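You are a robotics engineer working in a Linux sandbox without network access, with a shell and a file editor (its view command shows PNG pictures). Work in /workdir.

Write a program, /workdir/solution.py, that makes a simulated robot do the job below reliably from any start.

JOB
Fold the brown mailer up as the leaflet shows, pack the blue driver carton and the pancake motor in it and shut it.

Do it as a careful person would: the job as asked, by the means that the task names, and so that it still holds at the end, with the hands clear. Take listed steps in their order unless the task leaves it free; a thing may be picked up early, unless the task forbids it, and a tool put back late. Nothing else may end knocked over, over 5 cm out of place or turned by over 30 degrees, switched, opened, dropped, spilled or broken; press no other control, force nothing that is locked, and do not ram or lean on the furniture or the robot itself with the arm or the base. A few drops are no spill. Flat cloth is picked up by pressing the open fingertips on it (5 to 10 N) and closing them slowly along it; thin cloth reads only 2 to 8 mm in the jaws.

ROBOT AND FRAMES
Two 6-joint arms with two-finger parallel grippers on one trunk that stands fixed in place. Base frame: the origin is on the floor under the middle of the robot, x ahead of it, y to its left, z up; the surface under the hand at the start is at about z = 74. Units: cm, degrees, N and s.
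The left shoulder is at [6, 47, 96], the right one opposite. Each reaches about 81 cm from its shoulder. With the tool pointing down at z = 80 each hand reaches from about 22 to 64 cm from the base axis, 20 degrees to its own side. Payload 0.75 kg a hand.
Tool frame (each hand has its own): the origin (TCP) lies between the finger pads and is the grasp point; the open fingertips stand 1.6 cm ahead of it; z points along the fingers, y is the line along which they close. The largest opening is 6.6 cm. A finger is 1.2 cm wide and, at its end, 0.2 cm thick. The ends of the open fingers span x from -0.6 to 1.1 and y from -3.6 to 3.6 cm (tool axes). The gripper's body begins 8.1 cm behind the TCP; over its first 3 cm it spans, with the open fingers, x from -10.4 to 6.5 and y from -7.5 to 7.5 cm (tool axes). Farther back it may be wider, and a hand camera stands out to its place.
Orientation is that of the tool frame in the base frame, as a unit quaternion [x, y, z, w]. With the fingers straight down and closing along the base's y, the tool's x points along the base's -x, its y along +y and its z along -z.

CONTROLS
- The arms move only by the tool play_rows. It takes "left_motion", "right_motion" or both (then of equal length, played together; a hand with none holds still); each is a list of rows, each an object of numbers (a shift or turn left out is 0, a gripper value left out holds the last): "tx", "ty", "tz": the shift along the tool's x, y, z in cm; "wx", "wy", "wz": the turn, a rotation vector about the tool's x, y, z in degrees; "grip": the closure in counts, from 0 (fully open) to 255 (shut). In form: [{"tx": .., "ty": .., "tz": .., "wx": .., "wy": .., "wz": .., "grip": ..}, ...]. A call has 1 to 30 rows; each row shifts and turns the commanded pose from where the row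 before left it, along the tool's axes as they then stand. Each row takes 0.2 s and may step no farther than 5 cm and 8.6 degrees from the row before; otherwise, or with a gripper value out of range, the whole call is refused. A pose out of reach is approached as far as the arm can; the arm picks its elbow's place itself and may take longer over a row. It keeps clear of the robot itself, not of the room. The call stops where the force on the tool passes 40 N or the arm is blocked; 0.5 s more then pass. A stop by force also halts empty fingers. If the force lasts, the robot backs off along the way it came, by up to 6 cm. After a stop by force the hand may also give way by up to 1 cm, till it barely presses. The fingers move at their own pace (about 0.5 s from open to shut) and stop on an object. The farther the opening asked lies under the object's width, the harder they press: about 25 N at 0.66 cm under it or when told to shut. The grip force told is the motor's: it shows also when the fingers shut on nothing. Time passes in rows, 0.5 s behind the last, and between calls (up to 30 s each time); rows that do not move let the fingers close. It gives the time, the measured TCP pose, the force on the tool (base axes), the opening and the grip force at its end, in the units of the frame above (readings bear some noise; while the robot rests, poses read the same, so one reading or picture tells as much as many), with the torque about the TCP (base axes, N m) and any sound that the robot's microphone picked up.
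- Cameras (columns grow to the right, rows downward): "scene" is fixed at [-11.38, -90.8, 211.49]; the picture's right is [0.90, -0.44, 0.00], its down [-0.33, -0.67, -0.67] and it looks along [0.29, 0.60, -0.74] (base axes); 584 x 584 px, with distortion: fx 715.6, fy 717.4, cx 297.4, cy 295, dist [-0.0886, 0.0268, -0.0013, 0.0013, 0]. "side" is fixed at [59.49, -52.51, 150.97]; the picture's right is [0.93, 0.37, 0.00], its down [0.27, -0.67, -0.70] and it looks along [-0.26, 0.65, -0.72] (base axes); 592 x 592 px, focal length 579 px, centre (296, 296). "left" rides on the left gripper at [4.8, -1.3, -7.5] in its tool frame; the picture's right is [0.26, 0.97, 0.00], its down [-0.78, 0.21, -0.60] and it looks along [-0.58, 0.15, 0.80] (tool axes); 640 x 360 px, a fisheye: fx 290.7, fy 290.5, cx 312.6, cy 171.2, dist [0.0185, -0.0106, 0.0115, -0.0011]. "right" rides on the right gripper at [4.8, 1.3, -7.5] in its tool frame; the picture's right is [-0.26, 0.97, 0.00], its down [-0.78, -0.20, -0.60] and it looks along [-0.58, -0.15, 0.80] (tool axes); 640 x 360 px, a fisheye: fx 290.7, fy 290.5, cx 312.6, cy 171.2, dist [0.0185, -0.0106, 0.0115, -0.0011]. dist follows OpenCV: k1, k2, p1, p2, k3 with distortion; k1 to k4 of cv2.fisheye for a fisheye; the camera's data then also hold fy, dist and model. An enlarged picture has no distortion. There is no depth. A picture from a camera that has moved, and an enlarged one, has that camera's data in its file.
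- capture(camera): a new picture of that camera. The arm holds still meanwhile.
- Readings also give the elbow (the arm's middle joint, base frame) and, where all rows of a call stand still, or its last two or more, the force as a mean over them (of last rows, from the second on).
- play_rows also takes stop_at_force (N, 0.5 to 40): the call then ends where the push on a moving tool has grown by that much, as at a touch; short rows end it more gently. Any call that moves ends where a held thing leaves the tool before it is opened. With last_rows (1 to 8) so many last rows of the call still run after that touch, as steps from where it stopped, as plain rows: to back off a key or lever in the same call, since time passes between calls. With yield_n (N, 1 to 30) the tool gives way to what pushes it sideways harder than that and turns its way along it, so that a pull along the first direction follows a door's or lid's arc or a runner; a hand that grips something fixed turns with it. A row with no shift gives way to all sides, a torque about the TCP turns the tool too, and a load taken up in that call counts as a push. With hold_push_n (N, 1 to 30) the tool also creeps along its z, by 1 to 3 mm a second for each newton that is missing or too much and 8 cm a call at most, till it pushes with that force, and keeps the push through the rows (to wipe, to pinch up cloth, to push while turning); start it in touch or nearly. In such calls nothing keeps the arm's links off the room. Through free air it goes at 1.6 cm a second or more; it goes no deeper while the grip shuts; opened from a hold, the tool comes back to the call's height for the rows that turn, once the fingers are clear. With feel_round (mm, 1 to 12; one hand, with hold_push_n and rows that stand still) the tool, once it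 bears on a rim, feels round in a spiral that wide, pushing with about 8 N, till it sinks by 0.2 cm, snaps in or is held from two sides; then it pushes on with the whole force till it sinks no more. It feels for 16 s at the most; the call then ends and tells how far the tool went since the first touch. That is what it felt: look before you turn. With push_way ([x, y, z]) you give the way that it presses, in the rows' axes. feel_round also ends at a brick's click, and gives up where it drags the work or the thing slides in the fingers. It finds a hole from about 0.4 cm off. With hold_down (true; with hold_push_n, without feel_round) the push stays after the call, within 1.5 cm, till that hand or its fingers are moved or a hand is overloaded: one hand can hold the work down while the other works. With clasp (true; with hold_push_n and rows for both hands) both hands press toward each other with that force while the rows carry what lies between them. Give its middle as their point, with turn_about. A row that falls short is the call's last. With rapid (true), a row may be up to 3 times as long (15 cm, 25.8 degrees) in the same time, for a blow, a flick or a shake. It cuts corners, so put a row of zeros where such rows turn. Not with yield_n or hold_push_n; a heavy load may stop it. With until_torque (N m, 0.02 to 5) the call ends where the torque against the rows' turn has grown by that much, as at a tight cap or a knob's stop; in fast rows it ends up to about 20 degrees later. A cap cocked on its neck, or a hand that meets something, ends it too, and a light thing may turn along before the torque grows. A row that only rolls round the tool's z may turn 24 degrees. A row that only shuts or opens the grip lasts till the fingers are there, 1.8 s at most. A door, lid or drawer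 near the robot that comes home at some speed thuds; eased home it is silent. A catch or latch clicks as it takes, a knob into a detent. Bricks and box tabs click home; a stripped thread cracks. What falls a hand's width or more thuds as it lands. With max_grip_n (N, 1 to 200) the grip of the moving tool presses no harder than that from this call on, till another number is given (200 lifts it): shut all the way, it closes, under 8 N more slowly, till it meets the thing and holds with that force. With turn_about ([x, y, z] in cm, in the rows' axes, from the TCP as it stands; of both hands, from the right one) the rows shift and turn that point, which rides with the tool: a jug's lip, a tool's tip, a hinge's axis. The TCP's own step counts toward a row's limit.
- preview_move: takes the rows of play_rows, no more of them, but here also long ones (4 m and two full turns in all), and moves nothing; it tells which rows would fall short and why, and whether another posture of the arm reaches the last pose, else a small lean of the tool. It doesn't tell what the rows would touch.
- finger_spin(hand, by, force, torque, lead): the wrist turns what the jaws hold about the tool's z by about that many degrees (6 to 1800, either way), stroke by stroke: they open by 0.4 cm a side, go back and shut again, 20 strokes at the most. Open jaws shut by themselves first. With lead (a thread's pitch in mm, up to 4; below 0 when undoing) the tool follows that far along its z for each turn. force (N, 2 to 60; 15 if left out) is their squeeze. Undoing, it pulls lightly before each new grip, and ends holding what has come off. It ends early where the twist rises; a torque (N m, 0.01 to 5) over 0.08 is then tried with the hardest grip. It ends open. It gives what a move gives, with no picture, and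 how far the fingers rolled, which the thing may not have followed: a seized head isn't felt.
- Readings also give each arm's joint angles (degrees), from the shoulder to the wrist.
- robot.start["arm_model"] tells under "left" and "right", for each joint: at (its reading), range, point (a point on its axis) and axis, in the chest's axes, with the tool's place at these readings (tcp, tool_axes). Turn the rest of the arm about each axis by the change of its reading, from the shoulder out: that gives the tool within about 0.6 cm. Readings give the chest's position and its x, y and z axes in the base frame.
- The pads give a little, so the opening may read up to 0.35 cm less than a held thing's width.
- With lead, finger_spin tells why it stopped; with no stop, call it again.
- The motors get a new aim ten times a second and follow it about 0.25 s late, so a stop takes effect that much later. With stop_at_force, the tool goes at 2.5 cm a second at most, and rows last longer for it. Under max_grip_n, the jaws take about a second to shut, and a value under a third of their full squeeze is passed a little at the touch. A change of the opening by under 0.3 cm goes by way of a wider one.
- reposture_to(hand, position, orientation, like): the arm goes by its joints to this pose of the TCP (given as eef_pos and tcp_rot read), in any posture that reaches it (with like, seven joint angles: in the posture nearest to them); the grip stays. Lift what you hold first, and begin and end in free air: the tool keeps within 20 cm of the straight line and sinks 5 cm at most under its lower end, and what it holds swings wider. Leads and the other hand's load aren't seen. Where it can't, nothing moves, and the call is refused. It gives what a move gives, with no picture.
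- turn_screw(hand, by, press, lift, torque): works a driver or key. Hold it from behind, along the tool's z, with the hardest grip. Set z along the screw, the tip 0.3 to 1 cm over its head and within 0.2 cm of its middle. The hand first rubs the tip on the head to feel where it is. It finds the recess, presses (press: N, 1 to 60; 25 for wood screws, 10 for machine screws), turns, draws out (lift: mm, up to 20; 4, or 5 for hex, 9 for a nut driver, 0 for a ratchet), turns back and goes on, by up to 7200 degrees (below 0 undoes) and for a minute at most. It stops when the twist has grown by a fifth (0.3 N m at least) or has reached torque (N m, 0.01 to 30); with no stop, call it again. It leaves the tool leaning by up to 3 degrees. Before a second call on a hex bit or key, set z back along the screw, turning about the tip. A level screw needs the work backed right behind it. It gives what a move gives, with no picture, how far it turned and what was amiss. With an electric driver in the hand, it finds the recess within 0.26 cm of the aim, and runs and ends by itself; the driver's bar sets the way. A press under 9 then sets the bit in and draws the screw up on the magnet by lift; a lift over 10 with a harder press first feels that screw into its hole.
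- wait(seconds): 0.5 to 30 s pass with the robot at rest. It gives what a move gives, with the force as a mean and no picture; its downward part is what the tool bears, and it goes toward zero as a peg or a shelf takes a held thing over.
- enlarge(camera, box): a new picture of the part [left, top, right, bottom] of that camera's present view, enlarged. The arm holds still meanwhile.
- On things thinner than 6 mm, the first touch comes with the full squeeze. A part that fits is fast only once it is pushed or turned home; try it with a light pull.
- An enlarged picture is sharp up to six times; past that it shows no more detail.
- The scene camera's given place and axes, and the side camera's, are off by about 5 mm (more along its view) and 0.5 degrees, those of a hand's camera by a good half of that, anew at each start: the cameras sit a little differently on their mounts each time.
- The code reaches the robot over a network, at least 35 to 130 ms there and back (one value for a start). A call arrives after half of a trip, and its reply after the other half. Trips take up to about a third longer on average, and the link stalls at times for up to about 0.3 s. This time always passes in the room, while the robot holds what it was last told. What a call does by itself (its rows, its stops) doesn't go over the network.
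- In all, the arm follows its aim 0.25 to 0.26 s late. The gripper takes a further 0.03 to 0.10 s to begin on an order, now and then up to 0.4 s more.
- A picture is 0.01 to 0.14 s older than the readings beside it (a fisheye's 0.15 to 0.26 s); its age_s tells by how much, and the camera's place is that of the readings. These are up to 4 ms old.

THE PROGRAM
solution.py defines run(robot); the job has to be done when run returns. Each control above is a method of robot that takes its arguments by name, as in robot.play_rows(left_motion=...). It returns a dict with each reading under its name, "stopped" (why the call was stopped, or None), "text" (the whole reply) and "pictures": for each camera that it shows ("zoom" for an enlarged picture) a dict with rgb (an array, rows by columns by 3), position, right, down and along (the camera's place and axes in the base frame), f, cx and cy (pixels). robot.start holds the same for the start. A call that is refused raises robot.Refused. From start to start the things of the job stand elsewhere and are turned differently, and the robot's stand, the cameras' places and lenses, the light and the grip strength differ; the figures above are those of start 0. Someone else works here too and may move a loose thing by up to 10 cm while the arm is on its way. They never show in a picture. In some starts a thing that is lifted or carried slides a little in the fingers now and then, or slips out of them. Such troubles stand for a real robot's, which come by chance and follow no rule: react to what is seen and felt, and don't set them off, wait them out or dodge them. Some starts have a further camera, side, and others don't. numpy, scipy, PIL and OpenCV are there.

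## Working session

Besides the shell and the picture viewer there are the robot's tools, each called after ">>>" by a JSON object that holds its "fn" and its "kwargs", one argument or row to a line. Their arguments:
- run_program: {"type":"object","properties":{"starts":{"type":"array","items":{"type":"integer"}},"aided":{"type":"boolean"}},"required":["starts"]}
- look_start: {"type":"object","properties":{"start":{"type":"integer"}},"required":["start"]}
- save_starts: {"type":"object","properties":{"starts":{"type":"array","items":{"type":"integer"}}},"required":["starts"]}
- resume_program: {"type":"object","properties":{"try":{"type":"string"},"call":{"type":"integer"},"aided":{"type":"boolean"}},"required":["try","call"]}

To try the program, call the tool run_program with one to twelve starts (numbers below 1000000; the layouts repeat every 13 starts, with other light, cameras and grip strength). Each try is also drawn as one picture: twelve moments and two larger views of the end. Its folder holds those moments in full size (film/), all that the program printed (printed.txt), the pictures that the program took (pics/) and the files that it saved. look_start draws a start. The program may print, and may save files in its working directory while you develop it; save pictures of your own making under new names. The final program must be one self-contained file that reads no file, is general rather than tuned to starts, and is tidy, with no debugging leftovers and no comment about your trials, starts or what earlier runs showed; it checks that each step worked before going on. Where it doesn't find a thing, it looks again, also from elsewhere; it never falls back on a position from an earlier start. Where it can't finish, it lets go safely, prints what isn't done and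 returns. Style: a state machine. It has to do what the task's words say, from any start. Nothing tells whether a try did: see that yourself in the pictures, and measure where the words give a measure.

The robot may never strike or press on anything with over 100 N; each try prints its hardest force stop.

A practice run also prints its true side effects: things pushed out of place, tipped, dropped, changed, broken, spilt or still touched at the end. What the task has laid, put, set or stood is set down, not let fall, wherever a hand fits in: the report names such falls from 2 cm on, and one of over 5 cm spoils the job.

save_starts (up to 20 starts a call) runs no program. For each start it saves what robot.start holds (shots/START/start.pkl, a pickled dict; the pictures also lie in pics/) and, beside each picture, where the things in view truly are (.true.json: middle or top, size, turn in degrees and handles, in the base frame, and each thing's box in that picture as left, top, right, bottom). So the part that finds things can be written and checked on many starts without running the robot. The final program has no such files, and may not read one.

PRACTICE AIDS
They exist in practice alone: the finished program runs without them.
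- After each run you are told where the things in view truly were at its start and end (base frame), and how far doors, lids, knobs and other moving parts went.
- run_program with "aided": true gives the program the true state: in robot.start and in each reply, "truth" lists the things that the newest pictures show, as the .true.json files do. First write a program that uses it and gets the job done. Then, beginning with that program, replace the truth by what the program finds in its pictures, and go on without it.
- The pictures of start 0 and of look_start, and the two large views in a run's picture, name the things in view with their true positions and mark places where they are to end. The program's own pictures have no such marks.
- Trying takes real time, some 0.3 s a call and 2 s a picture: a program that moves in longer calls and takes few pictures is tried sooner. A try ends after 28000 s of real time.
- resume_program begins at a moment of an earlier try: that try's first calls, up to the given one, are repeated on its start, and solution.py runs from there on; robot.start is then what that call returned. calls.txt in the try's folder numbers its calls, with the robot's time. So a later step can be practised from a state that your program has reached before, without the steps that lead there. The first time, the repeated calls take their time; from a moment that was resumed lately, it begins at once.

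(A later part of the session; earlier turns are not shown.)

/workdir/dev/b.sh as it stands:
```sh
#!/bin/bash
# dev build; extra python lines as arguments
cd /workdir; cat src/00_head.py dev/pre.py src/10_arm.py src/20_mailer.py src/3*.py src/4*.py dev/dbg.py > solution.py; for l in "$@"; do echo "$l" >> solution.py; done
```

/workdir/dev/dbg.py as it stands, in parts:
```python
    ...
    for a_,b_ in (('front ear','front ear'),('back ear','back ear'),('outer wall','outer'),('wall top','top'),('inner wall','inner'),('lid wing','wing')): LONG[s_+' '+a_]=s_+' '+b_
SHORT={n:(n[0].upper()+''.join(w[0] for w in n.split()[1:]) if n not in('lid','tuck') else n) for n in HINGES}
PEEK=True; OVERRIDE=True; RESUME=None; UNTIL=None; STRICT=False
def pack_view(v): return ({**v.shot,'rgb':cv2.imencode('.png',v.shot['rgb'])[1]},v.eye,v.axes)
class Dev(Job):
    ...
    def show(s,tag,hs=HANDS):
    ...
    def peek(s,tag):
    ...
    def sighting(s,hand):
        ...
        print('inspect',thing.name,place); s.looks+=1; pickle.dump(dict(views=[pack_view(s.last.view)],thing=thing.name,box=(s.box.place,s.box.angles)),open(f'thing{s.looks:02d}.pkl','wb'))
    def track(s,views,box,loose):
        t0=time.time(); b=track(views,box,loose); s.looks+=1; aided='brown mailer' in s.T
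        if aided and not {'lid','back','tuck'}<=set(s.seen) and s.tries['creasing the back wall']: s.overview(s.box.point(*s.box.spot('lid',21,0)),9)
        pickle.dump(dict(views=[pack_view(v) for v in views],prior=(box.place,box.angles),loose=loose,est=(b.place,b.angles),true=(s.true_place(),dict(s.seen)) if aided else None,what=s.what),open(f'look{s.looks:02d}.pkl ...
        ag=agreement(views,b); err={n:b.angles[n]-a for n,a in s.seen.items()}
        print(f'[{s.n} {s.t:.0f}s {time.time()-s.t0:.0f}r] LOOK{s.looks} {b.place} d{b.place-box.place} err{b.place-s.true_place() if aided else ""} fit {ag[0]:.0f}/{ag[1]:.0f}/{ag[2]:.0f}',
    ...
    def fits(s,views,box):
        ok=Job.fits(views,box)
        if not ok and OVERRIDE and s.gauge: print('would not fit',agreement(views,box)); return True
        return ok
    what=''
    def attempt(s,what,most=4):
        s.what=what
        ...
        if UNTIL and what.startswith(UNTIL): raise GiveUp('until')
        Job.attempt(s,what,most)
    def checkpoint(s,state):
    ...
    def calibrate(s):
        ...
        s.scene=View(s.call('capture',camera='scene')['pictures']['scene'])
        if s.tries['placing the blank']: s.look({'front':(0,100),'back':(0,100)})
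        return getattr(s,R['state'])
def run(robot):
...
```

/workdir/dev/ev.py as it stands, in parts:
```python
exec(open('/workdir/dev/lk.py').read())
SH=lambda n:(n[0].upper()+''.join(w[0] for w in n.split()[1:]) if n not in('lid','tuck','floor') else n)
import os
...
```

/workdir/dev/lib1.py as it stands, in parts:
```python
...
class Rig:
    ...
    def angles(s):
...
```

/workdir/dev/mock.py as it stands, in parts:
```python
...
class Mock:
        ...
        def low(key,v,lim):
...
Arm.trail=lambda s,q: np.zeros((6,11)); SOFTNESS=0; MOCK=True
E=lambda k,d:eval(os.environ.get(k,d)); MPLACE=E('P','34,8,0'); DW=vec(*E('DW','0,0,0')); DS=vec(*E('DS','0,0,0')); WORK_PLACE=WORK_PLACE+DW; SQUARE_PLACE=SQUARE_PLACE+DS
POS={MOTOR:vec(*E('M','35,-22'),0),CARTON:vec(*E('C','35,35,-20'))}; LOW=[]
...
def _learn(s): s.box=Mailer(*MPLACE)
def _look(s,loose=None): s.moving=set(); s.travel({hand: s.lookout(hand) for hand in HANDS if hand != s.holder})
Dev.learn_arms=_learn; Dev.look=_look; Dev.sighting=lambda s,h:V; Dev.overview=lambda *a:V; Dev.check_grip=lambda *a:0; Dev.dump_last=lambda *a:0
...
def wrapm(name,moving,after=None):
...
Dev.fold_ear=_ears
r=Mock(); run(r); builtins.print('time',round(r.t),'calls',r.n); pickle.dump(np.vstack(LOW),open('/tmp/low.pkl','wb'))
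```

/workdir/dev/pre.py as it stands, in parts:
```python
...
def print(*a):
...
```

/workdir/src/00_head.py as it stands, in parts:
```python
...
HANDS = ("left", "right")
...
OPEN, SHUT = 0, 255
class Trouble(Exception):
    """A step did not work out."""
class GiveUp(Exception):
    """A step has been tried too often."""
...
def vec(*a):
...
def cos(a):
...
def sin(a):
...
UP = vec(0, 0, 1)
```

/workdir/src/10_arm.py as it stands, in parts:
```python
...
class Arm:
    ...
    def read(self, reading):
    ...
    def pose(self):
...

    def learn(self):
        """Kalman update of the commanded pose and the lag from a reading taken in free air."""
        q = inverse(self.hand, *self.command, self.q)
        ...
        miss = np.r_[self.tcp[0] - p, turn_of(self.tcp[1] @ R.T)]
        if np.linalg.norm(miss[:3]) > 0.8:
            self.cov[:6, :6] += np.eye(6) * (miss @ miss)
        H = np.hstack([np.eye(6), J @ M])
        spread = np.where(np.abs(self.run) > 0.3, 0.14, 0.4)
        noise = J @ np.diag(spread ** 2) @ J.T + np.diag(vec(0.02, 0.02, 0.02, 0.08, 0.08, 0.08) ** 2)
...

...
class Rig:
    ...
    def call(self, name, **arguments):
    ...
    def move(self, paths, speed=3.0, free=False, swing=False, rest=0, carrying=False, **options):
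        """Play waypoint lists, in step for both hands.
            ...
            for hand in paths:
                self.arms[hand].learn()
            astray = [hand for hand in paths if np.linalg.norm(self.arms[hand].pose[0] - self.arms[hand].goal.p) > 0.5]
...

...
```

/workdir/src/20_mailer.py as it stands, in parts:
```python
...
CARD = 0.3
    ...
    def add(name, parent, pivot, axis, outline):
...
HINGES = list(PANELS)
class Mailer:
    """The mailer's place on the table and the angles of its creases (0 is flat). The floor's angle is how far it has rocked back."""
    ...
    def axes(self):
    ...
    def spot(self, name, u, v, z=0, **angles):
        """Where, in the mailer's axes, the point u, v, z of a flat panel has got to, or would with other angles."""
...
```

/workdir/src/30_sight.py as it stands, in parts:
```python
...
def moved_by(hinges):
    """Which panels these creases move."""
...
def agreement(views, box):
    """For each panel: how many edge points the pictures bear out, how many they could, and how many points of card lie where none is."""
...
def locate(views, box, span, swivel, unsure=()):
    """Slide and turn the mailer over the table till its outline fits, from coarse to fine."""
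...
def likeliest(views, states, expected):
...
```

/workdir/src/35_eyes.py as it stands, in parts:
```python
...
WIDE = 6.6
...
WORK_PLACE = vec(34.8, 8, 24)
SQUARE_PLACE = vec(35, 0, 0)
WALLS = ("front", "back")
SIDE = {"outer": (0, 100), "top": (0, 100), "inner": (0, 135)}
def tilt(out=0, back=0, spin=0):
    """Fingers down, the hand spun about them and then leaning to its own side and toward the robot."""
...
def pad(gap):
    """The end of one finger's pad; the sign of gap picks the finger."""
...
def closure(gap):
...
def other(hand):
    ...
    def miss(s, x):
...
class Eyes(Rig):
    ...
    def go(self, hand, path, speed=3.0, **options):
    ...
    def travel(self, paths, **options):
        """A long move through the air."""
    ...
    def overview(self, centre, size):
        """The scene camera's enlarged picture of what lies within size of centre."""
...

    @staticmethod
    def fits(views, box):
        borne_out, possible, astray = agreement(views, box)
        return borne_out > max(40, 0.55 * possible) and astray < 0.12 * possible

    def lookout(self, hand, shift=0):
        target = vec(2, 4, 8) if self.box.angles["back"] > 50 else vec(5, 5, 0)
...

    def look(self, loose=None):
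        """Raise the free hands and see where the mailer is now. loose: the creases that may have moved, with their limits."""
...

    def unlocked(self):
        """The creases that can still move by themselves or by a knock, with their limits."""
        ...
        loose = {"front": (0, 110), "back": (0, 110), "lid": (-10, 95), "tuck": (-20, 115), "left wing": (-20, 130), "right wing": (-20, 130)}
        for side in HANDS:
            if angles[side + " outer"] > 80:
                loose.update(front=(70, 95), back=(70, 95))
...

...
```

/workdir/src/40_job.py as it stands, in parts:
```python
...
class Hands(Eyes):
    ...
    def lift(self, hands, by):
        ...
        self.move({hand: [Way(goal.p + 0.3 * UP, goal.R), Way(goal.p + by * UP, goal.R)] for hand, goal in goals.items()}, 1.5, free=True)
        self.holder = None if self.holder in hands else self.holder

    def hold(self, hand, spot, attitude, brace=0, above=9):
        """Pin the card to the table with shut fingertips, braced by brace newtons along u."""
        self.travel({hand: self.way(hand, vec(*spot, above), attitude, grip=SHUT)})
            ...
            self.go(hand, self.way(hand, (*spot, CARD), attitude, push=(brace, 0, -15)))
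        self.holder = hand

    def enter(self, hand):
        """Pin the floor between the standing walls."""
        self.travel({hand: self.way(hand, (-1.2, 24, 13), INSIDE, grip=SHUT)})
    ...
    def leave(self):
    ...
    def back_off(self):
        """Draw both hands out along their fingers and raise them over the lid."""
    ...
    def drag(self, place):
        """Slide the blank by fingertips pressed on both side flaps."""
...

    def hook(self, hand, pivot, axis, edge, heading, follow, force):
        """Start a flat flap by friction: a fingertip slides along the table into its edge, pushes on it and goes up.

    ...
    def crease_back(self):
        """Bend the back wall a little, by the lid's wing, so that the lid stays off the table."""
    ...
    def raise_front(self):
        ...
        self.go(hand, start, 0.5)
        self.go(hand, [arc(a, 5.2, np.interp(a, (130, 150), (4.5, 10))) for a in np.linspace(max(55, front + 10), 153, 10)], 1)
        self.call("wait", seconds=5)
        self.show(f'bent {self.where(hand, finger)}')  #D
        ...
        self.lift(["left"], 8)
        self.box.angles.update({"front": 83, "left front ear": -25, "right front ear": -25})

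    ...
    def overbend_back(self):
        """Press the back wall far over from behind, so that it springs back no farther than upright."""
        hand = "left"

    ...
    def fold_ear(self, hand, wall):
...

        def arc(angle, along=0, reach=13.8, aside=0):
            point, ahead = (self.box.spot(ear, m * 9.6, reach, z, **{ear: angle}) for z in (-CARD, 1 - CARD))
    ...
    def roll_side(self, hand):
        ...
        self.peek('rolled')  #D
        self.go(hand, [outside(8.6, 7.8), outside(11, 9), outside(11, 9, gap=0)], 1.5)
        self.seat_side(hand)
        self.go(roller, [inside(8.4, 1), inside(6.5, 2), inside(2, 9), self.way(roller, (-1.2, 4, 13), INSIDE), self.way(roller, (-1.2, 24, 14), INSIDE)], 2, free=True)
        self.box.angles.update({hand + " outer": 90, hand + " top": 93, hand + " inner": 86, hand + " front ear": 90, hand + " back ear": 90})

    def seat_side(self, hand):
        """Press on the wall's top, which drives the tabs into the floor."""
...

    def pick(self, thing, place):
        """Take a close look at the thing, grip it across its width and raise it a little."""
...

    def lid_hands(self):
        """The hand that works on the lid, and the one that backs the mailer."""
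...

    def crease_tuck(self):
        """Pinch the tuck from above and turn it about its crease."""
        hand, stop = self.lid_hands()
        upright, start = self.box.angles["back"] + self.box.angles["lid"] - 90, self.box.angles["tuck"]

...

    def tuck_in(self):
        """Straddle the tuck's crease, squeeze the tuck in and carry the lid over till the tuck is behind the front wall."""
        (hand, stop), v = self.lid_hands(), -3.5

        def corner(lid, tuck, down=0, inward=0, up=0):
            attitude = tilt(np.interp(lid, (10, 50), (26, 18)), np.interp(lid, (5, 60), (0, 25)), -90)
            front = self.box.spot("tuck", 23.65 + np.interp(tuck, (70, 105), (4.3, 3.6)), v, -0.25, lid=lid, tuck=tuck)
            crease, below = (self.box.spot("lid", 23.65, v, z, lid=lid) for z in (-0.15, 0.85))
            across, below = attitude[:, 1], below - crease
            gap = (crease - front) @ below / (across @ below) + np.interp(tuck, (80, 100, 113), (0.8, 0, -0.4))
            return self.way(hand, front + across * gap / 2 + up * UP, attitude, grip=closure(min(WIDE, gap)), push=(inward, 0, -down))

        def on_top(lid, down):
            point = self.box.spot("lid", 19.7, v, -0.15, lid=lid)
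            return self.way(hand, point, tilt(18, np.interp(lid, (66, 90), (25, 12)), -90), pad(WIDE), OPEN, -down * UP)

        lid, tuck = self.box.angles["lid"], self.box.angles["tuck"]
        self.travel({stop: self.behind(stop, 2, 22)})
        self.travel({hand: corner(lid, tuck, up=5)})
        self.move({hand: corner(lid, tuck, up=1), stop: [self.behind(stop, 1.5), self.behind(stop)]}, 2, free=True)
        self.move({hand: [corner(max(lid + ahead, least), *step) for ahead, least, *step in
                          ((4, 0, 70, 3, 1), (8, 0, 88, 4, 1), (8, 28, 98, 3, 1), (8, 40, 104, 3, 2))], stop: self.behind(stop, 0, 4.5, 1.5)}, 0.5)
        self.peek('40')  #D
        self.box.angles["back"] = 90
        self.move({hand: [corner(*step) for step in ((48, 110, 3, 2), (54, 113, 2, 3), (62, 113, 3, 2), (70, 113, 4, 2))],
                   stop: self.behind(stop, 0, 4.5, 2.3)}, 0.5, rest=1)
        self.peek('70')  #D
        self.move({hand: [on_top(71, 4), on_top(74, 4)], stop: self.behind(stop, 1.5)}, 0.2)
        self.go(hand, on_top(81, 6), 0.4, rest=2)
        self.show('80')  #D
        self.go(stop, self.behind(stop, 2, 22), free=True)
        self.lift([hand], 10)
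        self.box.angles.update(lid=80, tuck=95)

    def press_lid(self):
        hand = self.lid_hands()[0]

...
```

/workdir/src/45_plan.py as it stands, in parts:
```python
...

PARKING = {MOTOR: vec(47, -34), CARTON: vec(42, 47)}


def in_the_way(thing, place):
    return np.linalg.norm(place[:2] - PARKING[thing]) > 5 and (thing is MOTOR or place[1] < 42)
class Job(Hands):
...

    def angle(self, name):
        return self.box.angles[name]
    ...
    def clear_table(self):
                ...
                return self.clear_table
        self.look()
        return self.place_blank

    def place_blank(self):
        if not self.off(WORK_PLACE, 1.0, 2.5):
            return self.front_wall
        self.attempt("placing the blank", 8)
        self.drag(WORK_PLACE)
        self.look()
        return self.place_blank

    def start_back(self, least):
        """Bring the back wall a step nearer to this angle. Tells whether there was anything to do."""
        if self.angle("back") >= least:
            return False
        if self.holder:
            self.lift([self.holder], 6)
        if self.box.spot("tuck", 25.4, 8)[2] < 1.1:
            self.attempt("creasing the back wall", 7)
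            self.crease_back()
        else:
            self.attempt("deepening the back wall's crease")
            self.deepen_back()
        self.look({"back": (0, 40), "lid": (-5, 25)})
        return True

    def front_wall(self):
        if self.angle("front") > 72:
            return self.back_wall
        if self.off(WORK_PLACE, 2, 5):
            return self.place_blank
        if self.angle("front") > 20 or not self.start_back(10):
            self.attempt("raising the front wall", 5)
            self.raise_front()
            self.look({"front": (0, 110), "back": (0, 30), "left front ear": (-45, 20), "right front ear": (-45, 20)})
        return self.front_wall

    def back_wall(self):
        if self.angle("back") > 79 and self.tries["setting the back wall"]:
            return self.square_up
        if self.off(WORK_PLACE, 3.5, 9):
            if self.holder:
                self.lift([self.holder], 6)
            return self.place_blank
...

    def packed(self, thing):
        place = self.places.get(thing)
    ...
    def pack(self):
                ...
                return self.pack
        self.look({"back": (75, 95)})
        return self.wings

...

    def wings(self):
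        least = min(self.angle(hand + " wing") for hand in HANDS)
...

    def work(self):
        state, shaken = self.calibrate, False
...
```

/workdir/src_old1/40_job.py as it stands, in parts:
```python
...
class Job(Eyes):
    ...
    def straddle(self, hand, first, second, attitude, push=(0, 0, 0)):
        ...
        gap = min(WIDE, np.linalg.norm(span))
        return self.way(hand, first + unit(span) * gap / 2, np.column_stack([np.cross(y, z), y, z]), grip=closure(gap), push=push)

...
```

View /workdir/pics/a.png

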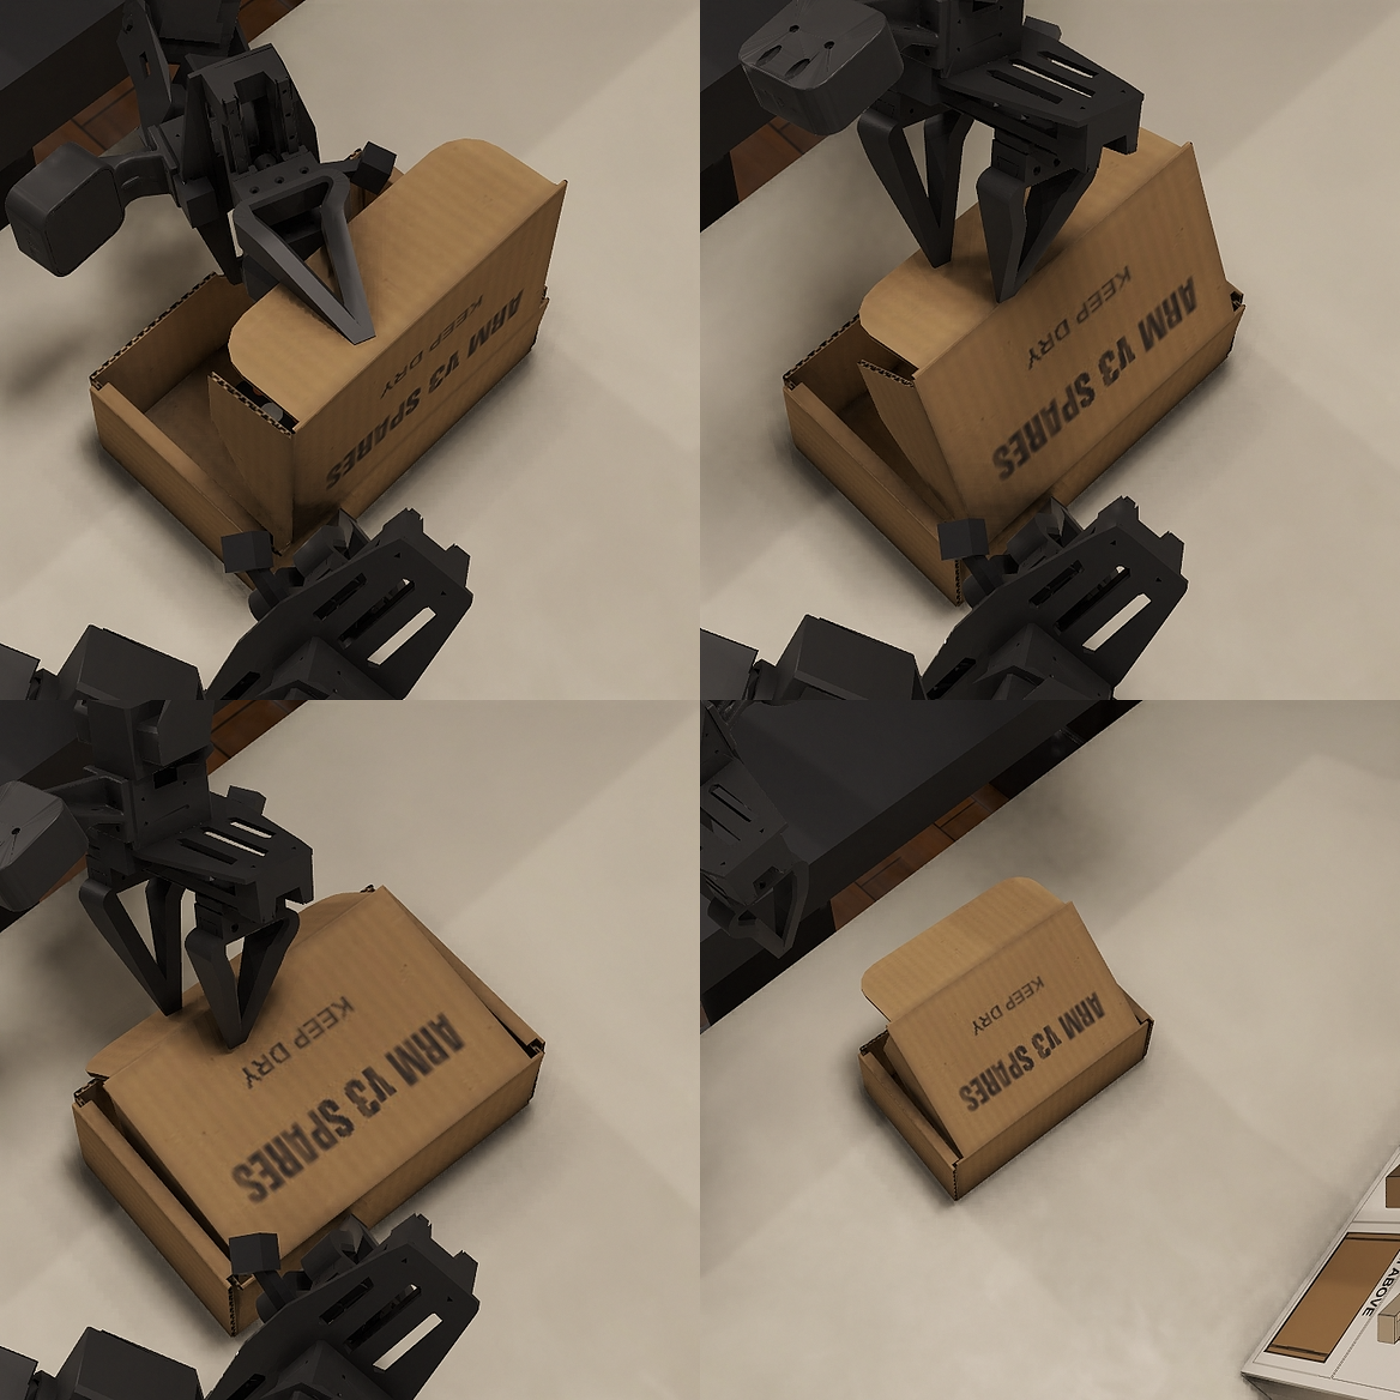

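```bash
cd /workdir && python3 - <<'EOF'
def edit(p,*pairs):
    s=open(p).read()
    for a,b in pairs:
        assert s.count(a)==1,(p,a,s.count(a))
        s=s.replace(a,b)
    open(p,'w').write(s)
def between(p,a,b,new):
    s=open(p).read(); i=s.index(a); j=s.index(b,i+1) if b else len(s); open(p,'w').write(s[:i]+new+s[j:])
open('dev/ed.py','w').write('''def edit(p,*pairs):
    p='/workdir/'+p; s=open(p).read()
    for a,b in pairs:
        assert s.count(a)==1,(p,a,s.count(a))
        s=s.replace(a,b)
    open(p,'w').write(s)
def between(p,a,b,new):
    p='/workdir/'+p; s=open(p).read(); i=s.index(a); j=s.index(b,i+1) if b else len(s); open(p,'w').write(s[:i]+new+s[j:])
''')
edit('src/10_arm.py',
('''    def learn(self):
        """Kalman update of the commanded pose and the lag from a reading taken in free air."""''',
'''    def learn(self, far_out):
        """Kalman update of the commanded pose and the lag from a reading taken in the air.

        Near the work, a reading that is far off is put down to a touch and left aside.
        """'''),
('''        if np.linalg.norm(miss[:3]) > 0.8:
            self.cov''','''        if np.linalg.norm(miss[:3]) > 0.8:
            if not far_out and np.trace(self.cov[:3, :3]) < 0.3:
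                return
            self.cov'''),
('self.arms[hand].learn()','self.arms[hand].learn(swing)'))
between('src/35_eyes.py','    @staticmethod\n    def fits','    def lookout','''    @staticmethod
    def fits(views, box):
        borne_out, possible, astray = agreement(views, box)[1:].sum(0)
        return borne_out > max(40, 0.58 * possible) and astray < 0.06 * possible

''')
between('src/35_eyes.py','    def look(self','    def unlocked','''    def look(self):
        """Raise the free hands and see how the mailer stands now; self.loose names the creases that have been worked on."""
        free = [hand for hand in HANDS if hand != self.holder]
        for shift in (0, 14):
            self.travel({hand: self.lookout(hand, shift) for hand in free}, rest=1)
            views = [self.overview(self.box.point(4, 0, 6), 27 + shift)] + [self.sighting(hand).view for hand in free]
            box = self.make_out(views)
            if self.fits(views, box):
                self.box, self.loose = box, {}
                return
        raise Trouble("the mailer isn't seen clearly")

    def make_out(self, views):
        """Track the mailer; if the pictures don't bear that out, search farther, and free the creases of the panels that are amiss."""
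        box = track(views, self.box, self.loose)
        if not self.fits(views, box):
            print("poor fit", agreement(views, box).sum(0))  #D
            box = likeliest(views, [box, track(views, locate(views, self.box, 12, 35), self.loose)], self.box)
        amiss = agreement(views, box) @ (-3, 1, 2) > 8
        amiss[0] = False
        more = {name: limits for name, limits in self.unlocked().items() if amiss[moved_by([name])].any() and name not in self.loose}
        if amiss.any(): print("amiss", [n for n, a in zip(HINGES, amiss) if a], list(more))  #D
        return likeliest(views, [box, track(views, box, {**more, **self.loose})], self.box) if more else box

''')
edit('src/35_eyes.py',('''        self.holder = None

    def way''','''        self.holder = None
        self.loose = {}

    def way'''),
('''        for side in HANDS:
            if angles[side + " outer"] > 80:''','''        if angles["back"] < 40:
            loose["floor"] = (0, 25)
        for side in HANDS:
            if angles[side + " outer"] > 80:'''),
('SQUARE_PLACE = vec(35, 0, 0)','SQUARE_PLACE = vec(35, 0, 0)\nLID_PLACE = vec(35, -1, 0)'))

p='src/40_job.py'
edit(p,
('''        self.holder = hand

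    def enter''','''        self.holder = hand
        self.box.angles["floor"] = 0

    def enter'''),
('''    def hook(self''','''    def shove(self, place):
        """Slide the folded box between fingertips that clasp its side walls."""
        def clasp(out, z=3.2, force=0):
            return {hand: self.claw(hand, 10 + out, z, 58, 0, inward=force) for hand in HANDS}

        self.travel(clasp(12, 11))
        self.move(clasp(1), 2, free=True)
        steps, start = [clasp(0), clasp(0, force=7)], self.box.place
        for share in (0.25, 0.5, 0.75, 1):
            self.box.place = start + share * (place - start)
            steps.append(clasp(0, force=7))
        self.move({hand: [step[hand] for step in steps + [clasp(0), clasp(1)]] for hand in HANDS}, 0.3)
        self.move(clasp(12, 11), free=True)

    def hook(self'''),
('''        self.go(hand, [arc(a, 5.2, np.interp(a, (130, 150), (4.5, 10))) for a in np.linspace(max(55, front + 10), 153, 10)], 1)
''','''        self.go(hand, [arc(a, 5.2, 4.5) for a in np.linspace(max(55, front + 10), 130, 7)], 1)
        self.show('130')  #D
        self.go(hand, arc(139, 5.2, 6), 1, rest=1)  #D
        self.show('139')  #D
        self.go(hand, arc(147, 5.2, 8), 0.5)
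        self.show('147')  #D
'''),
('''        self.box.angles.update({"front": 83, "left front ear": -25, "right front ear": -25})''',
 '''        self.box.angles.update({"floor": 14, "back": 15, "front": 86, "left front ear": -20, "right front ear": -20})'''))
between(p,'        def arc(angle, along=0, reach=13.8','        self.call("wait"','''        def arc(angle, along=0, clear=0, aside=0):
            point, ahead = (self.box.spot(ear, m * 9.6, 13.8, z, **{ear: angle}) for z in (-CARD, 1 - CARD))
            point += clear * vec(m * cos(max(0, angle)), sin(max(0, angle)), 0) + aside * vec(0, 1, 0.25)
            attitude = tilt(63, np.interp(angle, (0, 150), (-5, 15)), -72) if m > 0 else tilt(63, -12, -85)
            return self.way(hand, point, attitude, grip=SHUT, push=along * (ahead - point + clear * vec(m * cos(max(0, angle)), sin(max(0, angle)), 0)))

        start = self.box.angles[f"{hand} {wall} ear"]
        clear = 2 - 1.3 * sin(min(0, start))
        self.travel({hand: arc(start, 0, clear, 8)})
        self.go(hand, arc(start, 0, clear), 2, free=True)
        self.go(hand, [arc(a, 1.7) for a in np.linspace(start + 8, 152, 11)], 1)
''')
edit(p,('push=along * (ahead - point + clear * vec(m * cos(max(0, angle)), sin(max(0, angle)), 0)))','push=push)'),
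('''            point += clear * vec(m * cos(max''','''            push = along * (ahead - point)
            point += clear * vec(m * cos(max'''))
between(p,'        self.go(hand, [outside(8.6, 7.8)','        self.go(roller, [inside(8.4, 1)','''        self.go(hand, [outside(8.6, 7.8), outside(11, 9), outside(11, 9, gap=0)], 1.5)
        self.seat_side(hand, [inside(9, 1.3, 4), inside(9, 1.3, 10)])
''')
between(p,'    def seat_side','    def pick','''    def seat_side(self, hand, nudge=()):
        """Press on the wall's top, which drives the tabs into the floor. Till they click, the other hand nudges the wall's foot."""
        def pressing(*forces):
            return [self.claw(hand, 8.6, 6.8, 58, 0, down) for down in forces]

        self.heard = ""
        self.go(hand, self.claw(hand, 8.6, 8, 58, 0), 1.5, free=True)
        self.go(hand, pressing(10, 25), 0.4, rest=10)
        for _ in range(2):
            if nudge and self.heard.count("click") < 2:
                self.show('no click')  #D
                self.move({hand: pressing(12, 9), other(hand): nudge}, 0.3, rest=3)
                self.go(hand, pressing(25), 0.4, rest=8)
        self.show('seated')  #D
        self.go(hand, [self.claw(hand, v, z, 58, 0) for v, z in ((8.6, 7.2), (10, 9), (22, 11))], 2, free=True)

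''')
between(p,'    def lid_hands','    def crease_tuck','')
edit(p,('hand, stop = self.lid_hands()\n','hand, stop = HANDS\n'),('hand = self.lid_hands()[0]','hand = "left"'))
between(p,'    def tuck_in','        self.move({hand: [on_top(71','''    def tuck_in(self):
        """Press the tuck in with one finger, pinch it against the lid, and carry both over till the tuck is behind the front wall."""
        (hand, stop), v = HANDS, -3.5

        def corner(lid, tuck, slack=WIDE, along=0, ahead=0, up=0):
            """along pushes toward the lid's crease, ahead round it."""
            attitude = tilt(np.interp(lid, (10, 50), (26, 18)), np.interp(lid, (5, 60), (-6, 25)), -90)
            front = self.box.spot("tuck", 23.65 + np.interp(tuck, (70, 105), (4.3, 3.6)), v, -0.25, lid=lid, tuck=tuck)
            crease, below, lower = (self.box.spot("lid", u, v, z, lid=lid) for u, z in ((23.65, -0.15), (23.65, 0.85), (22.65, -0.15)))
            across, below = attitude[:, 1], below - crease
            gap = min(WIDE, (crease - front) @ below / (across @ below) + slack)
            return self.way(hand, front + across * gap / 2 + up * UP, attitude, grip=closure(gap), push=along * (lower - crease) + ahead * below)

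        def both(*steps):
            poses = [corner(*step) for step in steps]
            return {hand: poses, stop: [self.behind(stop, 0, 4.5, max(1, pose.push @ self.box.axes[:, 0])) for pose in poses]}

        def on_top(lid, down):
            point = self.box.spot("lid", 19.7, v, -0.15, lid=lid)
            return self.way(hand, point, tilt(18, np.interp(lid, (66, 90), (25, 12)), -90), pad(WIDE), OPEN, -down * UP)

        lid, tuck = self.box.angles["lid"], self.box.angles["tuck"]
        self.travel({stop: self.behind(stop, 2, 22)})
        self.travel({hand: corner(lid, tuck, up=6)})
        self.move({hand: corner(lid, tuck, up=1), stop: [self.behind(stop, 1.5), self.behind(stop)]}, 2, free=True)
        self.move(both((lid, tuck), *[(lid, a, WIDE, np.interp(a, (tuck, tuck + 40), (1, 6))) for a in np.linspace(tuck + 8, 110, 5)]), 0.5, rest=2)
        self.peek('pressed in')  #D
        self.move(both((lid, 110, 0.6, 6), (lid + 2, 113, -0.3, 5)), 0.3, rest=2)
        self.peek('pinched')  #D
        self.box.angles["back"] = 90
        self.move(both(*[(a, 113, -0.4, np.interp(a, (30, 60), (5, 2.5)), 2) for a in np.linspace(lid + 6, 70, 7)]), 0.5, rest=1)
        self.peek('70')  #D
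''')

p='src/45_plan.py'
between(p,'    def attempt','    def angle','''    def attempt(self, what, most=4, loose=()):
        """Count a try at something, and note the creases that it may move, with their limits."""
        self.tries[what] += 1
        print(f"--- {what} {self.tries[what]}")  #D
        if self.tries[what] > most:
            raise GiveUp(what)
        self.loose.update(loose)

''')
between(p,'    def place_blank','    def packed','''    def place_blank(self):
        if not self.off(WORK_PLACE, 1.0, 2.5):
            return self.front_wall
        self.attempt("placing the blank", 8, ROCKING if self.angle("back") > 3 else ())
        self.drag(WORK_PLACE)
        self.look()
        return self.place_blank

    def start_back(self, least):
        """Bring the back wall a step nearer to this angle. Tells whether there was anything to do."""
        if self.angle("back") >= least:
            return False
        if self.holder:
            self.lift([self.holder], 6)
        if self.box.spot("tuck", 25.4, 8, floor=0)[2] < 1.1:
            self.attempt("creasing the back wall", 7, ROCKING)
            self.crease_back()
        else:
            self.attempt("deepening the back wall's crease", 4, ROCKING)
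            self.deepen_back()
        self.look()
        return True

    def front_wall(self):
        if self.angle("front") > 72:
            return self.back_wall
        if self.off(WORK_PLACE, 2, 5):
            return self.place_blank
        if self.angle("front") > 20 or not self.start_back(10):
            self.attempt("raising the front wall", 5, {**ROCKING, "front": (0, 110), **ears_of("front")})
            self.raise_front()
            self.look()
        return self.front_wall

    def back_wall(self):
        if self.angle("back") > 79 and self.tries["setting the back wall"]:
            return self.square_up
        if self.off(WORK_PLACE, 3.5, 9):
            if self.holder:
                self.lift([self.holder], 6)
            return self.place_blank
        if self.start_back(4):
            return self.back_wall
        if self.angle("back") < 60:
            self.attempt("raising the back wall", 4, {**STANDING, "back": (0, 100), "lid": (-5, 20)})
            self.raise_back()
        else:
            self.attempt("setting the back wall", 4, {**STANDING, "lid": (-5, 20), **ears_of("back")})
            self.overbend_back()
        self.look()
        return self.back_wall

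    def square_up(self):
        if not self.off(SQUARE_PLACE, 1.0, 2.5):
            return self.ears
        self.attempt("turning the mailer square", 6, STANDING)
        self.drag(SQUARE_PLACE)
        self.look()
        return self.square_up

    def steady(self, hand):
        """See to it that this hand pins the floor. Tells whether it had to go there."""
        if self.holder == hand:
            return False
        self.loose.update(STANDING)
        if self.holder:
            self.leave()
        self.enter(hand)
        self.look()
        return True

    def ears(self):
        for hand in HANDS:
            for wall in WALLS:
                ear = f"{hand} {wall} ear"
                if self.angle(ear) < 72:
                    if not self.steady(other(hand)):
                        self.attempt(f"folding the {ear}", 4, {**STANDING, ear: (-45, 135)})
                        self.fold_ear(hand, wall)
                        self.look()
                    return self.ears
        return self.side_walls

    def side_walls(self):
        for hand in ("right", "left"):
            outer, top, inner = (self.angle(f"{hand} {name}") for name in SIDE)
            flap = {f"{hand} {name}": limits for name, limits in SIDE.items()}
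            rolled = outer > 83 and top + inner > 160
            if rolled and (hand in self.clicked or self.tries[f"seating the {hand} wall"]):
                continue
            leaning = [wall for wall in WALLS if self.angle(wall) < 82.5 and self.tries[f"squaring the {wall} wall for the {hand} one"] < 2]
            self.heard = ""
            if rolled:
                self.attempt(f"seating the {hand} wall", 4, flap)
                self.travel({hand: self.claw(hand, 22, 11, 58, 0)})
                self.seat_side(hand)
            elif self.steady(other(hand)):
                return self.side_walls
            elif outer + top + inner < 15:
                self.attempt(f"creasing the {hand} flap", 6, {hand + " inner": (0, 60)})
                self.crease_side(hand)
            elif leaning:
                for wall in leaning:
                    self.attempt(f"squaring the {wall} wall for the {hand} one", 4, STANDING)
                    self.square(hand, wall)
            else:
                self.attempt(f"rolling the {hand} wall", 4, {**STANDING, **flap})
                self.roll_side(hand)
            if self.heard.count("click") > 1:
                self.clicked.add(hand)
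            self.look()
            return self.side_walls
        return self.pack

''')
edit(p,('''        self.look({"back": (75, 95)})
        return self.wings''','''        self.look()
        return self.wings'''),
('''def in_the_way''','''ROCKING = {"floor": (0, 25), "back": (0, 40), "lid": (-5, 25)}
STANDING = {"front": (50, 110), "back": (50, 105)}
CLOSING = {"front": (75, 95), "back": (75, 95), "lid": (-10, 95), "tuck": (-20, 115)}


def ears_of(wall):
    return {f"{side} {wall} ear": (-45, 20) for side in HANDS}


def in_the_way'''),
('vec(42, 47)}\n\n\nROCK','vec(42, 47)}\nROCK'))
between(p,'    def wings','    def work','''    def centred(self, place, cm):
        """See to it that the folded box stands at this place. Tells whether it did already."""
        if not self.off(place, cm, 3.5):
            return True
        self.attempt("centring the box", 12)
        self.shove(place)
        self.look()
        return False

    def wings(self):
        least = min(self.angle(hand + " wing") for hand in HANDS)
        if least > 85:
            return self.shut
        if self.centred(SQUARE_PLACE, 2):
            loose = {"back": (75, 95), "lid": (-10, 35), "left wing": (-20, 130), "right wing": (-20, 130)}
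            if least < 38:
                self.attempt("turning the wings in", 4, loose)
                self.turn_wings()
            else:
                self.attempt("setting the wings", 4, loose)
                self.pinch_wings()
            self.look()
        return self.wings

    def shut(self):
        if self.angle("lid") > 86.5 and self.tries["pressing the lid home"]:
            return None
        if self.angle("lid") > 66:
            self.attempt("pressing the lid home", 4, CLOSING)
            self.press_lid()
        elif not self.centred(LID_PLACE, 1.2):
            return self.shut
        elif self.angle("tuck") < 38:
            self.attempt("creasing the tuck", 4, CLOSING)
            self.crease_tuck()
        else:
            self.attempt("tucking the lid in", 5, CLOSING)
            self.tuck_in()
        self.look()
        return self.shut

    def recover(self):
        """After a stop: get the hands clear and see how things stand."""
        self.attempt("getting over mishaps", 12)
        self.back_off()
        if self.tries["placing the blank"]:
            self.look()

''')

p='dev/dbg.py'
edit(p,("n not in('lid','tuck')","n not in('lid','tuck','floor')"),
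("    def track(s,views,box,loose):\n        t0=time.time(); b=track(views,box,loose);","    def make_out(s,views):\n        box,loose=s.box,s.loose; t0=time.time(); b=Job.make_out(s,views);"),
("ag=agreement(views,b); err","ag=agreement(views,b)[1:].sum(0); err"),
("print('would not fit',agreement(views,box))","print('would not fit',agreement(views,box).sum(0))"),
("def attempt(s,what,most=4):","def attempt(s,what,most=4,loose=()):"),("Job.attempt(s,what,most)","Job.attempt(s,what,most,loose)"),
("s.look({'front':(0,100),'back':(0,100)})","s.loose={'front':(0,100),'back':(0,100)}; s.look()"),
("PEEK=True; OVERRIDE=True","PEEK=True; OVERRIDE=False"),
("        if aided and not {'lid','back','tuck'}<=set(s.seen) and s.tries['creasing the back wall']: s.overview(s.box.point(*s.box.spot('lid',21,0)),9)\n",""))
edit('dev/mock.py',("def _look(s,loose=None): s.moving","def _look(s): s.moving"),
("SQUARE_PLACE=SQUARE_PLACE+DS","SQUARE_PLACE=SQUARE_PLACE+DS; LID_PLACE=LID_PLACE+vec(*E('DL','0,0,0'))"),
("""r=Mock(); run(r);""","""FROM=os.environ.get('FROM')
if FROM:
    def _cal(s):
        A={'front':86,'back':85,'lid':5}; s.tries['placing the blank']=s.tries['setting the back wall']=1
        if FROM=='ears': A.update({f'{h} {w} ear':a for h in HANDS for w,a in (('front',-25),('back',-9))})
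        else: A.update({f'{h} {n}':90 for h in HANDS for n in('front ear','back ear','outer','top','inner')})
        if FROM=='shut': A.update({'left wing':93,'right wing':93})
        A.update(E('A','{}')); s.box=Mailer(*MPLACE,A); s.travel({h:s.lookout(h) for h in HANDS}); return getattr(s,FROM)
    Dev.calibrate=_cal
UNTIL=os.environ.get('UNTIL')
wrapm('shove',['left outer','right outer'])
r=Mock(); run(r);"""),("pickle.dump(np.vstack(LOW),open('/tmp/low.pkl','wb'))",""))
EOF
dev/b.sh; FROM=shut P=37,1,3 python3 dev/mock.py | grep -v '^\['; FROM=ears P=35,0,0 UNTIL=creasing python3 dev/mock.py | grep -v '^\['
```

```text
--- centring the box 1
--- creasing the tuck 1
8 shut:1693/crease_tuck:1394 [ 49  43  34  14  86 -40] l reach 1.2
9 shut:1693/crease_tuck:1395 [ 51  48  38  14  76 -40] [29 56 69 60 76  1] l reach 1.3
10 shut:1693/crease_tuck:1396 [ 51  48  38  14  76 -40] l reach 1.7
--- tucking the lid in 1
18 shut:1696/tuck_in:1428 [ 48  52  18  21  90 -39] l reach 0.0; l -jointstep -13.9
19 shut:1696/tuck_in:1429 [ 48  52  29  22  84 -41] [29 56 69 60 76  1] l reach 0.2
20 shut:1696/tuck_in:1430 [ 49  49  43  22  73 -45] [30 57 67 61 76  2] l reach 0.8; r fingers-back 0.6
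21 shut:1696/tuck_in:1432 [ 50  44  52  22  68 -45] [30 57 67 61 76  2] l reach 2.4; r fingers-back 0.6
22 shut:1696/tuck_in:1435 [ 69  37  85 -29  35   0] [30 56 69 61 75  2] r fingers-back 0.6
--- pressing the lid home 1
DONE 106.5 22 
time 106 calls 32
3 enter:989/hold:979 [ 55  25  96   8  38 140] r rail-tuck 1.2
5 hold:980/press:968 [ 55  38  99  12  23 135] r rail-front 0.7
--- folding the left front ear 1
7 ears:1594/fold_ear:1196 [  17   29  145   94   64 -158] l rail-stand 0.9
8 ears:1594/fold_ear:1197 [  34   35  137  109   61 -155] l rail-stand 0.9
--- folding the left back ear 1
15 ears:1594/fold_ear:1198 [  38   40  116  130   47 -155] l fingers-left wing 0.7; l rail-left wing 0.5; l d405-left wing 0.7
23 hold:980/press:968 [ 55  38  99  12  23 135] l rail-front 0.7
--- folding the right front ear 1
25 ears:1594/fold_ear:1196 [  18   30  146   95   64 -160] r rail-stand 0.3
26 ears:1594/fold_ear:1197 [  35   36  137  111   62 -157] r rail-stand 0.3
--- folding the right back ear 1
33 ears:1594/fold_ear:1198 [  38   40  115  129   47 -154] r rail-right wing 0.5
GAVE UP until 128.59999999999997 16
time 129 calls 36
```

```bash
cd /workdir && for d in "-1,2,0" "-1,3.5,0" "-2.2,3,0" "0.2,3,0" "-1,3,4" "-1,3,-4"; do echo "== $d"; FROM=shut P=37,5,3 DL=$d python3 dev/mock.py | grep -v '^\[' | grep -v '^---\|^DONE\|^time' | sed 's/r fingers-back 0.[0-9]//' | awk 'length($0)>0' | grep -v '\] $' ; done
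```

```text
== -1,2,0
4 centred:1664/shove:1039 [ 33  36 125 117  48 -75] [ 36  36 122 118  46 -74] r fingers-lid 0.2; r fingers-right back ear 0.0; r fingers-right top 0.1; r fingers-right inner 0.2; r fingers-right wing 0.0; ; r rail-right wing 0.6
19 shut:1696/tuck_in:1428 [ 48  45  31  22  88 -40] l reach 0.9
20 shut:1696/tuck_in:1429 [ 48  42  46  22  77 -45] [31 56 68 61 74  2] l reach 1.1
== -1,3.5,0
4 centred:1664/shove:1039 [ 29  35 128 114  50 -77] [ 37  37 122 119  46 -74] r fingers-right top 0.6
18 shut:1696/tuck_in:1428 [ 47  40  40  22  84 -43] l reach 1.9
19 shut:1696/tuck_in:1429 [ 47  39  52  23  75 -47] [33 58 65 62 74  4] l reach 2.2
== -2.2,3,0
4 centred:1664/shove:1039 [ 33  35 128 118  49 -78] [ 39  36 123 122  45 -75] r fingers-right top 0.5
19 shut:1696/tuck_in:1428 [ 48  39  43  22  83 -42] l reach 2.3
== 0.2,3,0
4 centred:1664/shove:1039 [ 29  36 125 112  49 -75] [ 35  37 120 116  46 -72] r fingers-right top 0.5
13 shut:1693/crease_tuck:1400 [ 65  27  93 -71  32  19] [31 59 62 61 76  6] l -jointstep -13.2
18 shut:1696/tuck_in:1428 [ 46  46  30  22  89 -41] l reach 0.8
19 shut:1696/tuck_in:1429 [ 46  43  45  23  77 -46] [31 59 62 61 76  6] l reach 1.1
== -1,3,4
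4 centred:1664/shove:1039 [ 32  34 131 123  49 -81] [ 34  38 119 110  47 -69] r fingers-right top 0.5
18 shut:1696/tuck_in:1428 [ 47  39  43  21  82 -39] l reach 2.3
19 shut:1696/tuck_in:1429 [ 47  38  54  22  72 -43] [32 61 58 59 79  6] l reach 2.5
== -1,3,-4
4 centred:1664/shove:1039 [ 30  37 122 107  49 -72] [ 40  36 124 128  44 -78] r fingers-right top 0.5; r fingers-lid 0.4; r fingers-right wing 0.4; ; r fingers-right back ear 0.5; r fingers-right inner 0.7
14 shut:1693/crease_tuck:1400 [ 66  25  96 -73  29  19] [32 54 73 64 69  2] l -jointstep -14.6
19 shut:1696/tuck_in:1428 [ 47  45  32  23  89 -44] l reach 1.0
20 shut:1696/tuck_in:1429 [ 47  42  46  23  78 -49] [32 54 73 64 69  2] l reach 1.2
```

```bash
cd /workdir && sed -i 's/^SQUARE_PLACE = .*/SQUARE_PLACE = vec(36, 0, 0)/; s/^LID_PLACE = .*/LID_PLACE = vec(33.5, 2.5, 0)/' src/35_eyes.py && dev/b.sh && python3 dev/mock.py | grep -v '^\[' | cut -c1-200; dev/b.sh STRICT=True
```

```text
--- finding the mailer 1
--- moving the pancake motor aside 1
hover pancake motor [ 35. -22.   0.] [ 35. -22.   0.]
--- moving the driver carton aside 1
hover driver carton [ 35.  35. -20.] [ 35.  35. -20.]
--- placing the blank 1
--- creasing the back wall 1
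--- deepening the back wall's crease 1
42 deepen_back:1093/lift_lid:1087 [  9  46  98  97  47 -49] l fingers-table 0.8
--- raising the front wall 1
48 front_wall:1546/raise_front:1108 [36 33 92  5 39 57] [ 69  31 104 -22  28 -27] r rail-stand 0.0
51 front_wall:1546/raise_front:1112 [ 65  38  95 -18  29 -34] r rail-stand 0.1
53 front_wall:1546/raise_front:1115 [ 39  33 106  75  30  -1] l -jointstep -16.5
--- raising the back wall 1
66 hold:980/press:967 [56 53 69 34 40  9] r fingers-front 0.1; r rail-front 0.0; r rail-right front ear 0.3; r eye-front 0.0; r wrist-front 0.7
67 hold:980/press:968 [56 54 69 34 39  8] r fingers-floor 0.2; r fingers-front 0.3; r rail-front 0.0; r rail-right front ear 0.0; r eye-front 0.0; r wrist-front 0.2
--- setting the back wall 1
--- turning the mailer square 1
93 square_up:1572/drag:1022 [ 35  28 116  21  32  22] [ 36  35 101  18  42  17] r fingers-back 0.0; r fingers-lid 0.1; r fingers-right back ear 0.0; r fingers-right wing 0.0; r rail-lid 0.0; r rail-ri
101 hold:980/press:968 [ 54  38  97  13  24 134] r rail-front 0.7
--- folding the left front ear 1
--- folding the left back ear 1
111 ears:1594/fold_ear:1198 [  37   41  114  128   47 -153] l rail-left wing 0.5
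119 hold:980/press:968 [ 54  38  97  13  24 134] l rail-front 0.7
--- folding the right front ear 1
--- folding the right back ear 1
129 ears:1594/fold_ear:1198 [  37   41  113  127   46 -152] r rail-right wing 0.6
--- creasing the right flap 1
--- squaring the front wall for the right one 1
--- squaring the back wall for the right one 1
--- rolling the right wall 1
153 side_walls:1623/roll_side:1242 [ 17  34 129  99  45 -75] r rail-table 0.9
154 side_walls:1623/roll_side:1243 [ 33  35 120 114  49 -69] r rail-table 1.0
155 side_walls:1623/roll_side:1247 [ 58  37  81  13  33 139] l rail-lid 0.6; l rail-tuck 0.6
156 side_walls:1623/roll_side:1248 [ 60  50  74  14  27 139] [ 33  36 120 114  49 -70] l rail-lid 0.6; l rail-tuck 0.7; hands 0.4; l rail-front 0.6
157 side_walls:1623/roll_side:1252 [ 60  51  74  15  26 138] [ 33  36 120 114  49 -70] l rail-front 0.1; hands 0.5
158 side_walls:1623/roll_side:1254 [ 30  28 123 108  49 -65] hands 1.0
159 roll_side:1255/seat_side:1265 [ 35  30 120 108  43 -61] hands 0.9
160 roll_side:1255/seat_side:1266 [ 35  32 119 109  43 -63] hands 0.8
161 roll_side:1255/seat_side:1270 [ 60  51  74  14  27 139] [ 35  32 119 109  43 -63] l rail-front 0.1; hands 0.7
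162 roll_side:1255/seat_side:1271 [ 35  32 119 109  43 -63] hands 0.7
163 roll_side:1255/seat_side:1270 [ 60  51  74  14  27 139] [ 35  32 119 109  43 -63] l rail-front 0.4; hands 0.7
164 roll_side:1255/seat_side:1271 [ 35  32 119 109  43 -63] hands 0.7
165 roll_side:1255/seat_side:1273 [ 13  18 132  89  54 -61] hands 0.7
166 side_walls:1623/roll_side:1256 [ 31   0 127  22  38 105] l rail-front 0.2; l d405-left front ear 0.5; l rail-lid 0.6; l rail-tuck 0.7
--- seating the right wall 1
174 enter:989/hold:979 [ 54  26  95   8  38 139] r rail-tuck 0.7
175 hold:980/press:967 [ 54  38  97  12  25 134] r fingers-right top 0.4; r fingers-right inner 0.3; r fingers-right front ear 0.6
176 hold:980/press:968 [ 54  38  97  13  24 134] r fingers-right front ear 0.6; r fingers-right top 0.4; r fingers-right inner 0.2; r rail-front 0.7
--- creasing the left flap 1
--- rolling the left wall 1
187 side_walls:1623/roll_side:1242 [ 17  34 129  99  45 -75] l rail-table 0.9
188 side_walls:1623/roll_side:1243 [ 33  35 120 114  49 -69] l rail-table 1.0
189 side_walls:1623/roll_side:1247 [ 58  37  81  13  33 139] r fingers-right front ear 0.6; r fingers-right top 0.4; r fingers-right inner 0.2; r rail-lid 0.6; r rail-tuck 0.6
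190 side_walls:1623/roll_side:1248 [ 33  36 120 114  49 -70] [ 60  50  74  14  27 139] r rail-lid 0.6; r rail-tuck 0.7; hands 0.4; r rail-front 0.6
191 side_walls:1623/roll_side:1252 [ 33  36 120 114  49 -70] [ 60  51  74  15  26 138] r rail-front 0.1; hands 0.5
192 side_walls:1623/roll_side:1254 [ 30  28 123 108  49 -65] hands 1.0
193 roll_side:1255/seat_side:1265 [ 35  30 120 108  43 -61] hands 0.9
194 roll_side:1255/seat_side:1266 [ 35  32 119 109  43 -63] hands 0.8
195 roll_side:1255/seat_side:1270 [ 35  32 119 109  43 -63] [ 60  51  74  14  27 139] r rail-front 0.1; hands 0.7
196 roll_side:1255/seat_side:1271 [ 35  32 119 109  43 -63] hands 0.7
197 roll_side:1255/seat_side:1270 [ 35  32 119 109  43 -63] [ 60  51  74  14  27 139] r rail-front 0.4; hands 0.7
198 roll_side:1255/seat_side:1271 [ 35  32 119 109  43 -63] hands 0.7
199 roll_side:1255/seat_side:1273 [ 13  18 132  89  54 -61] hands 0.7
200 side_walls:1623/roll_side:1256 [ 31   0 127  22  38 105] r rail-front 0.2; r d405-right front ear 0.4; r d405-right outer 0.5; r d405-right top 0.1; r d405-right inner 0.1; r rail-lid 0.6; r rail-
--- seating the left wall 1
--- packing the pancake motor 1
hover pancake motor [ 47. -34.   0.] [ 47. -34.   0.]
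215 pack:1641/put_in:1327 [  59   46   77   -9   53 -116] r fingers-right top 0.5; r fingers-right inner 0.4
--- packing the driver carton 1
hover driver carton [42. 47.  0.] [42. 47.  0.]
228 pack:1641/put_in:1327 [  59   46   77   -9   53 -116] l fingers-left top 0.7; l fingers-left inner 0.5
--- turning the wings in 1
--- setting the wings 1
--- centring the box 1
248 centred:1664/shove:1039 [ 30  35 129 115  50 -78] [ 37  36 123 120  46 -74] l fingers-left top 0.5
--- creasing the tuck 1
255 shut:1693/crease_tuck:1397 [  73   44  101 -128   76   60] [33 57 68 62 73  3] l wrist-stand 0.6
--- tucking the lid in 1
264 shut:1696/tuck_in:1430 [ 48  38  63  24  65 -50] [34 58 65 62 73  5] r fingers-back 0.6
265 shut:1696/tuck_in:1432 [ 49  35  69  24  61 -49] [34 58 65 62 73  5] r fingers-back 0.6
266 shut:1696/tuck_in:1435 [ 69  31  96 -34  31   5] [34 57 66 62 73  5] r fingers-back 0.6
--- pressing the lid home 1
DONE 879.9999999999998 142 
time 880 calls 276
```

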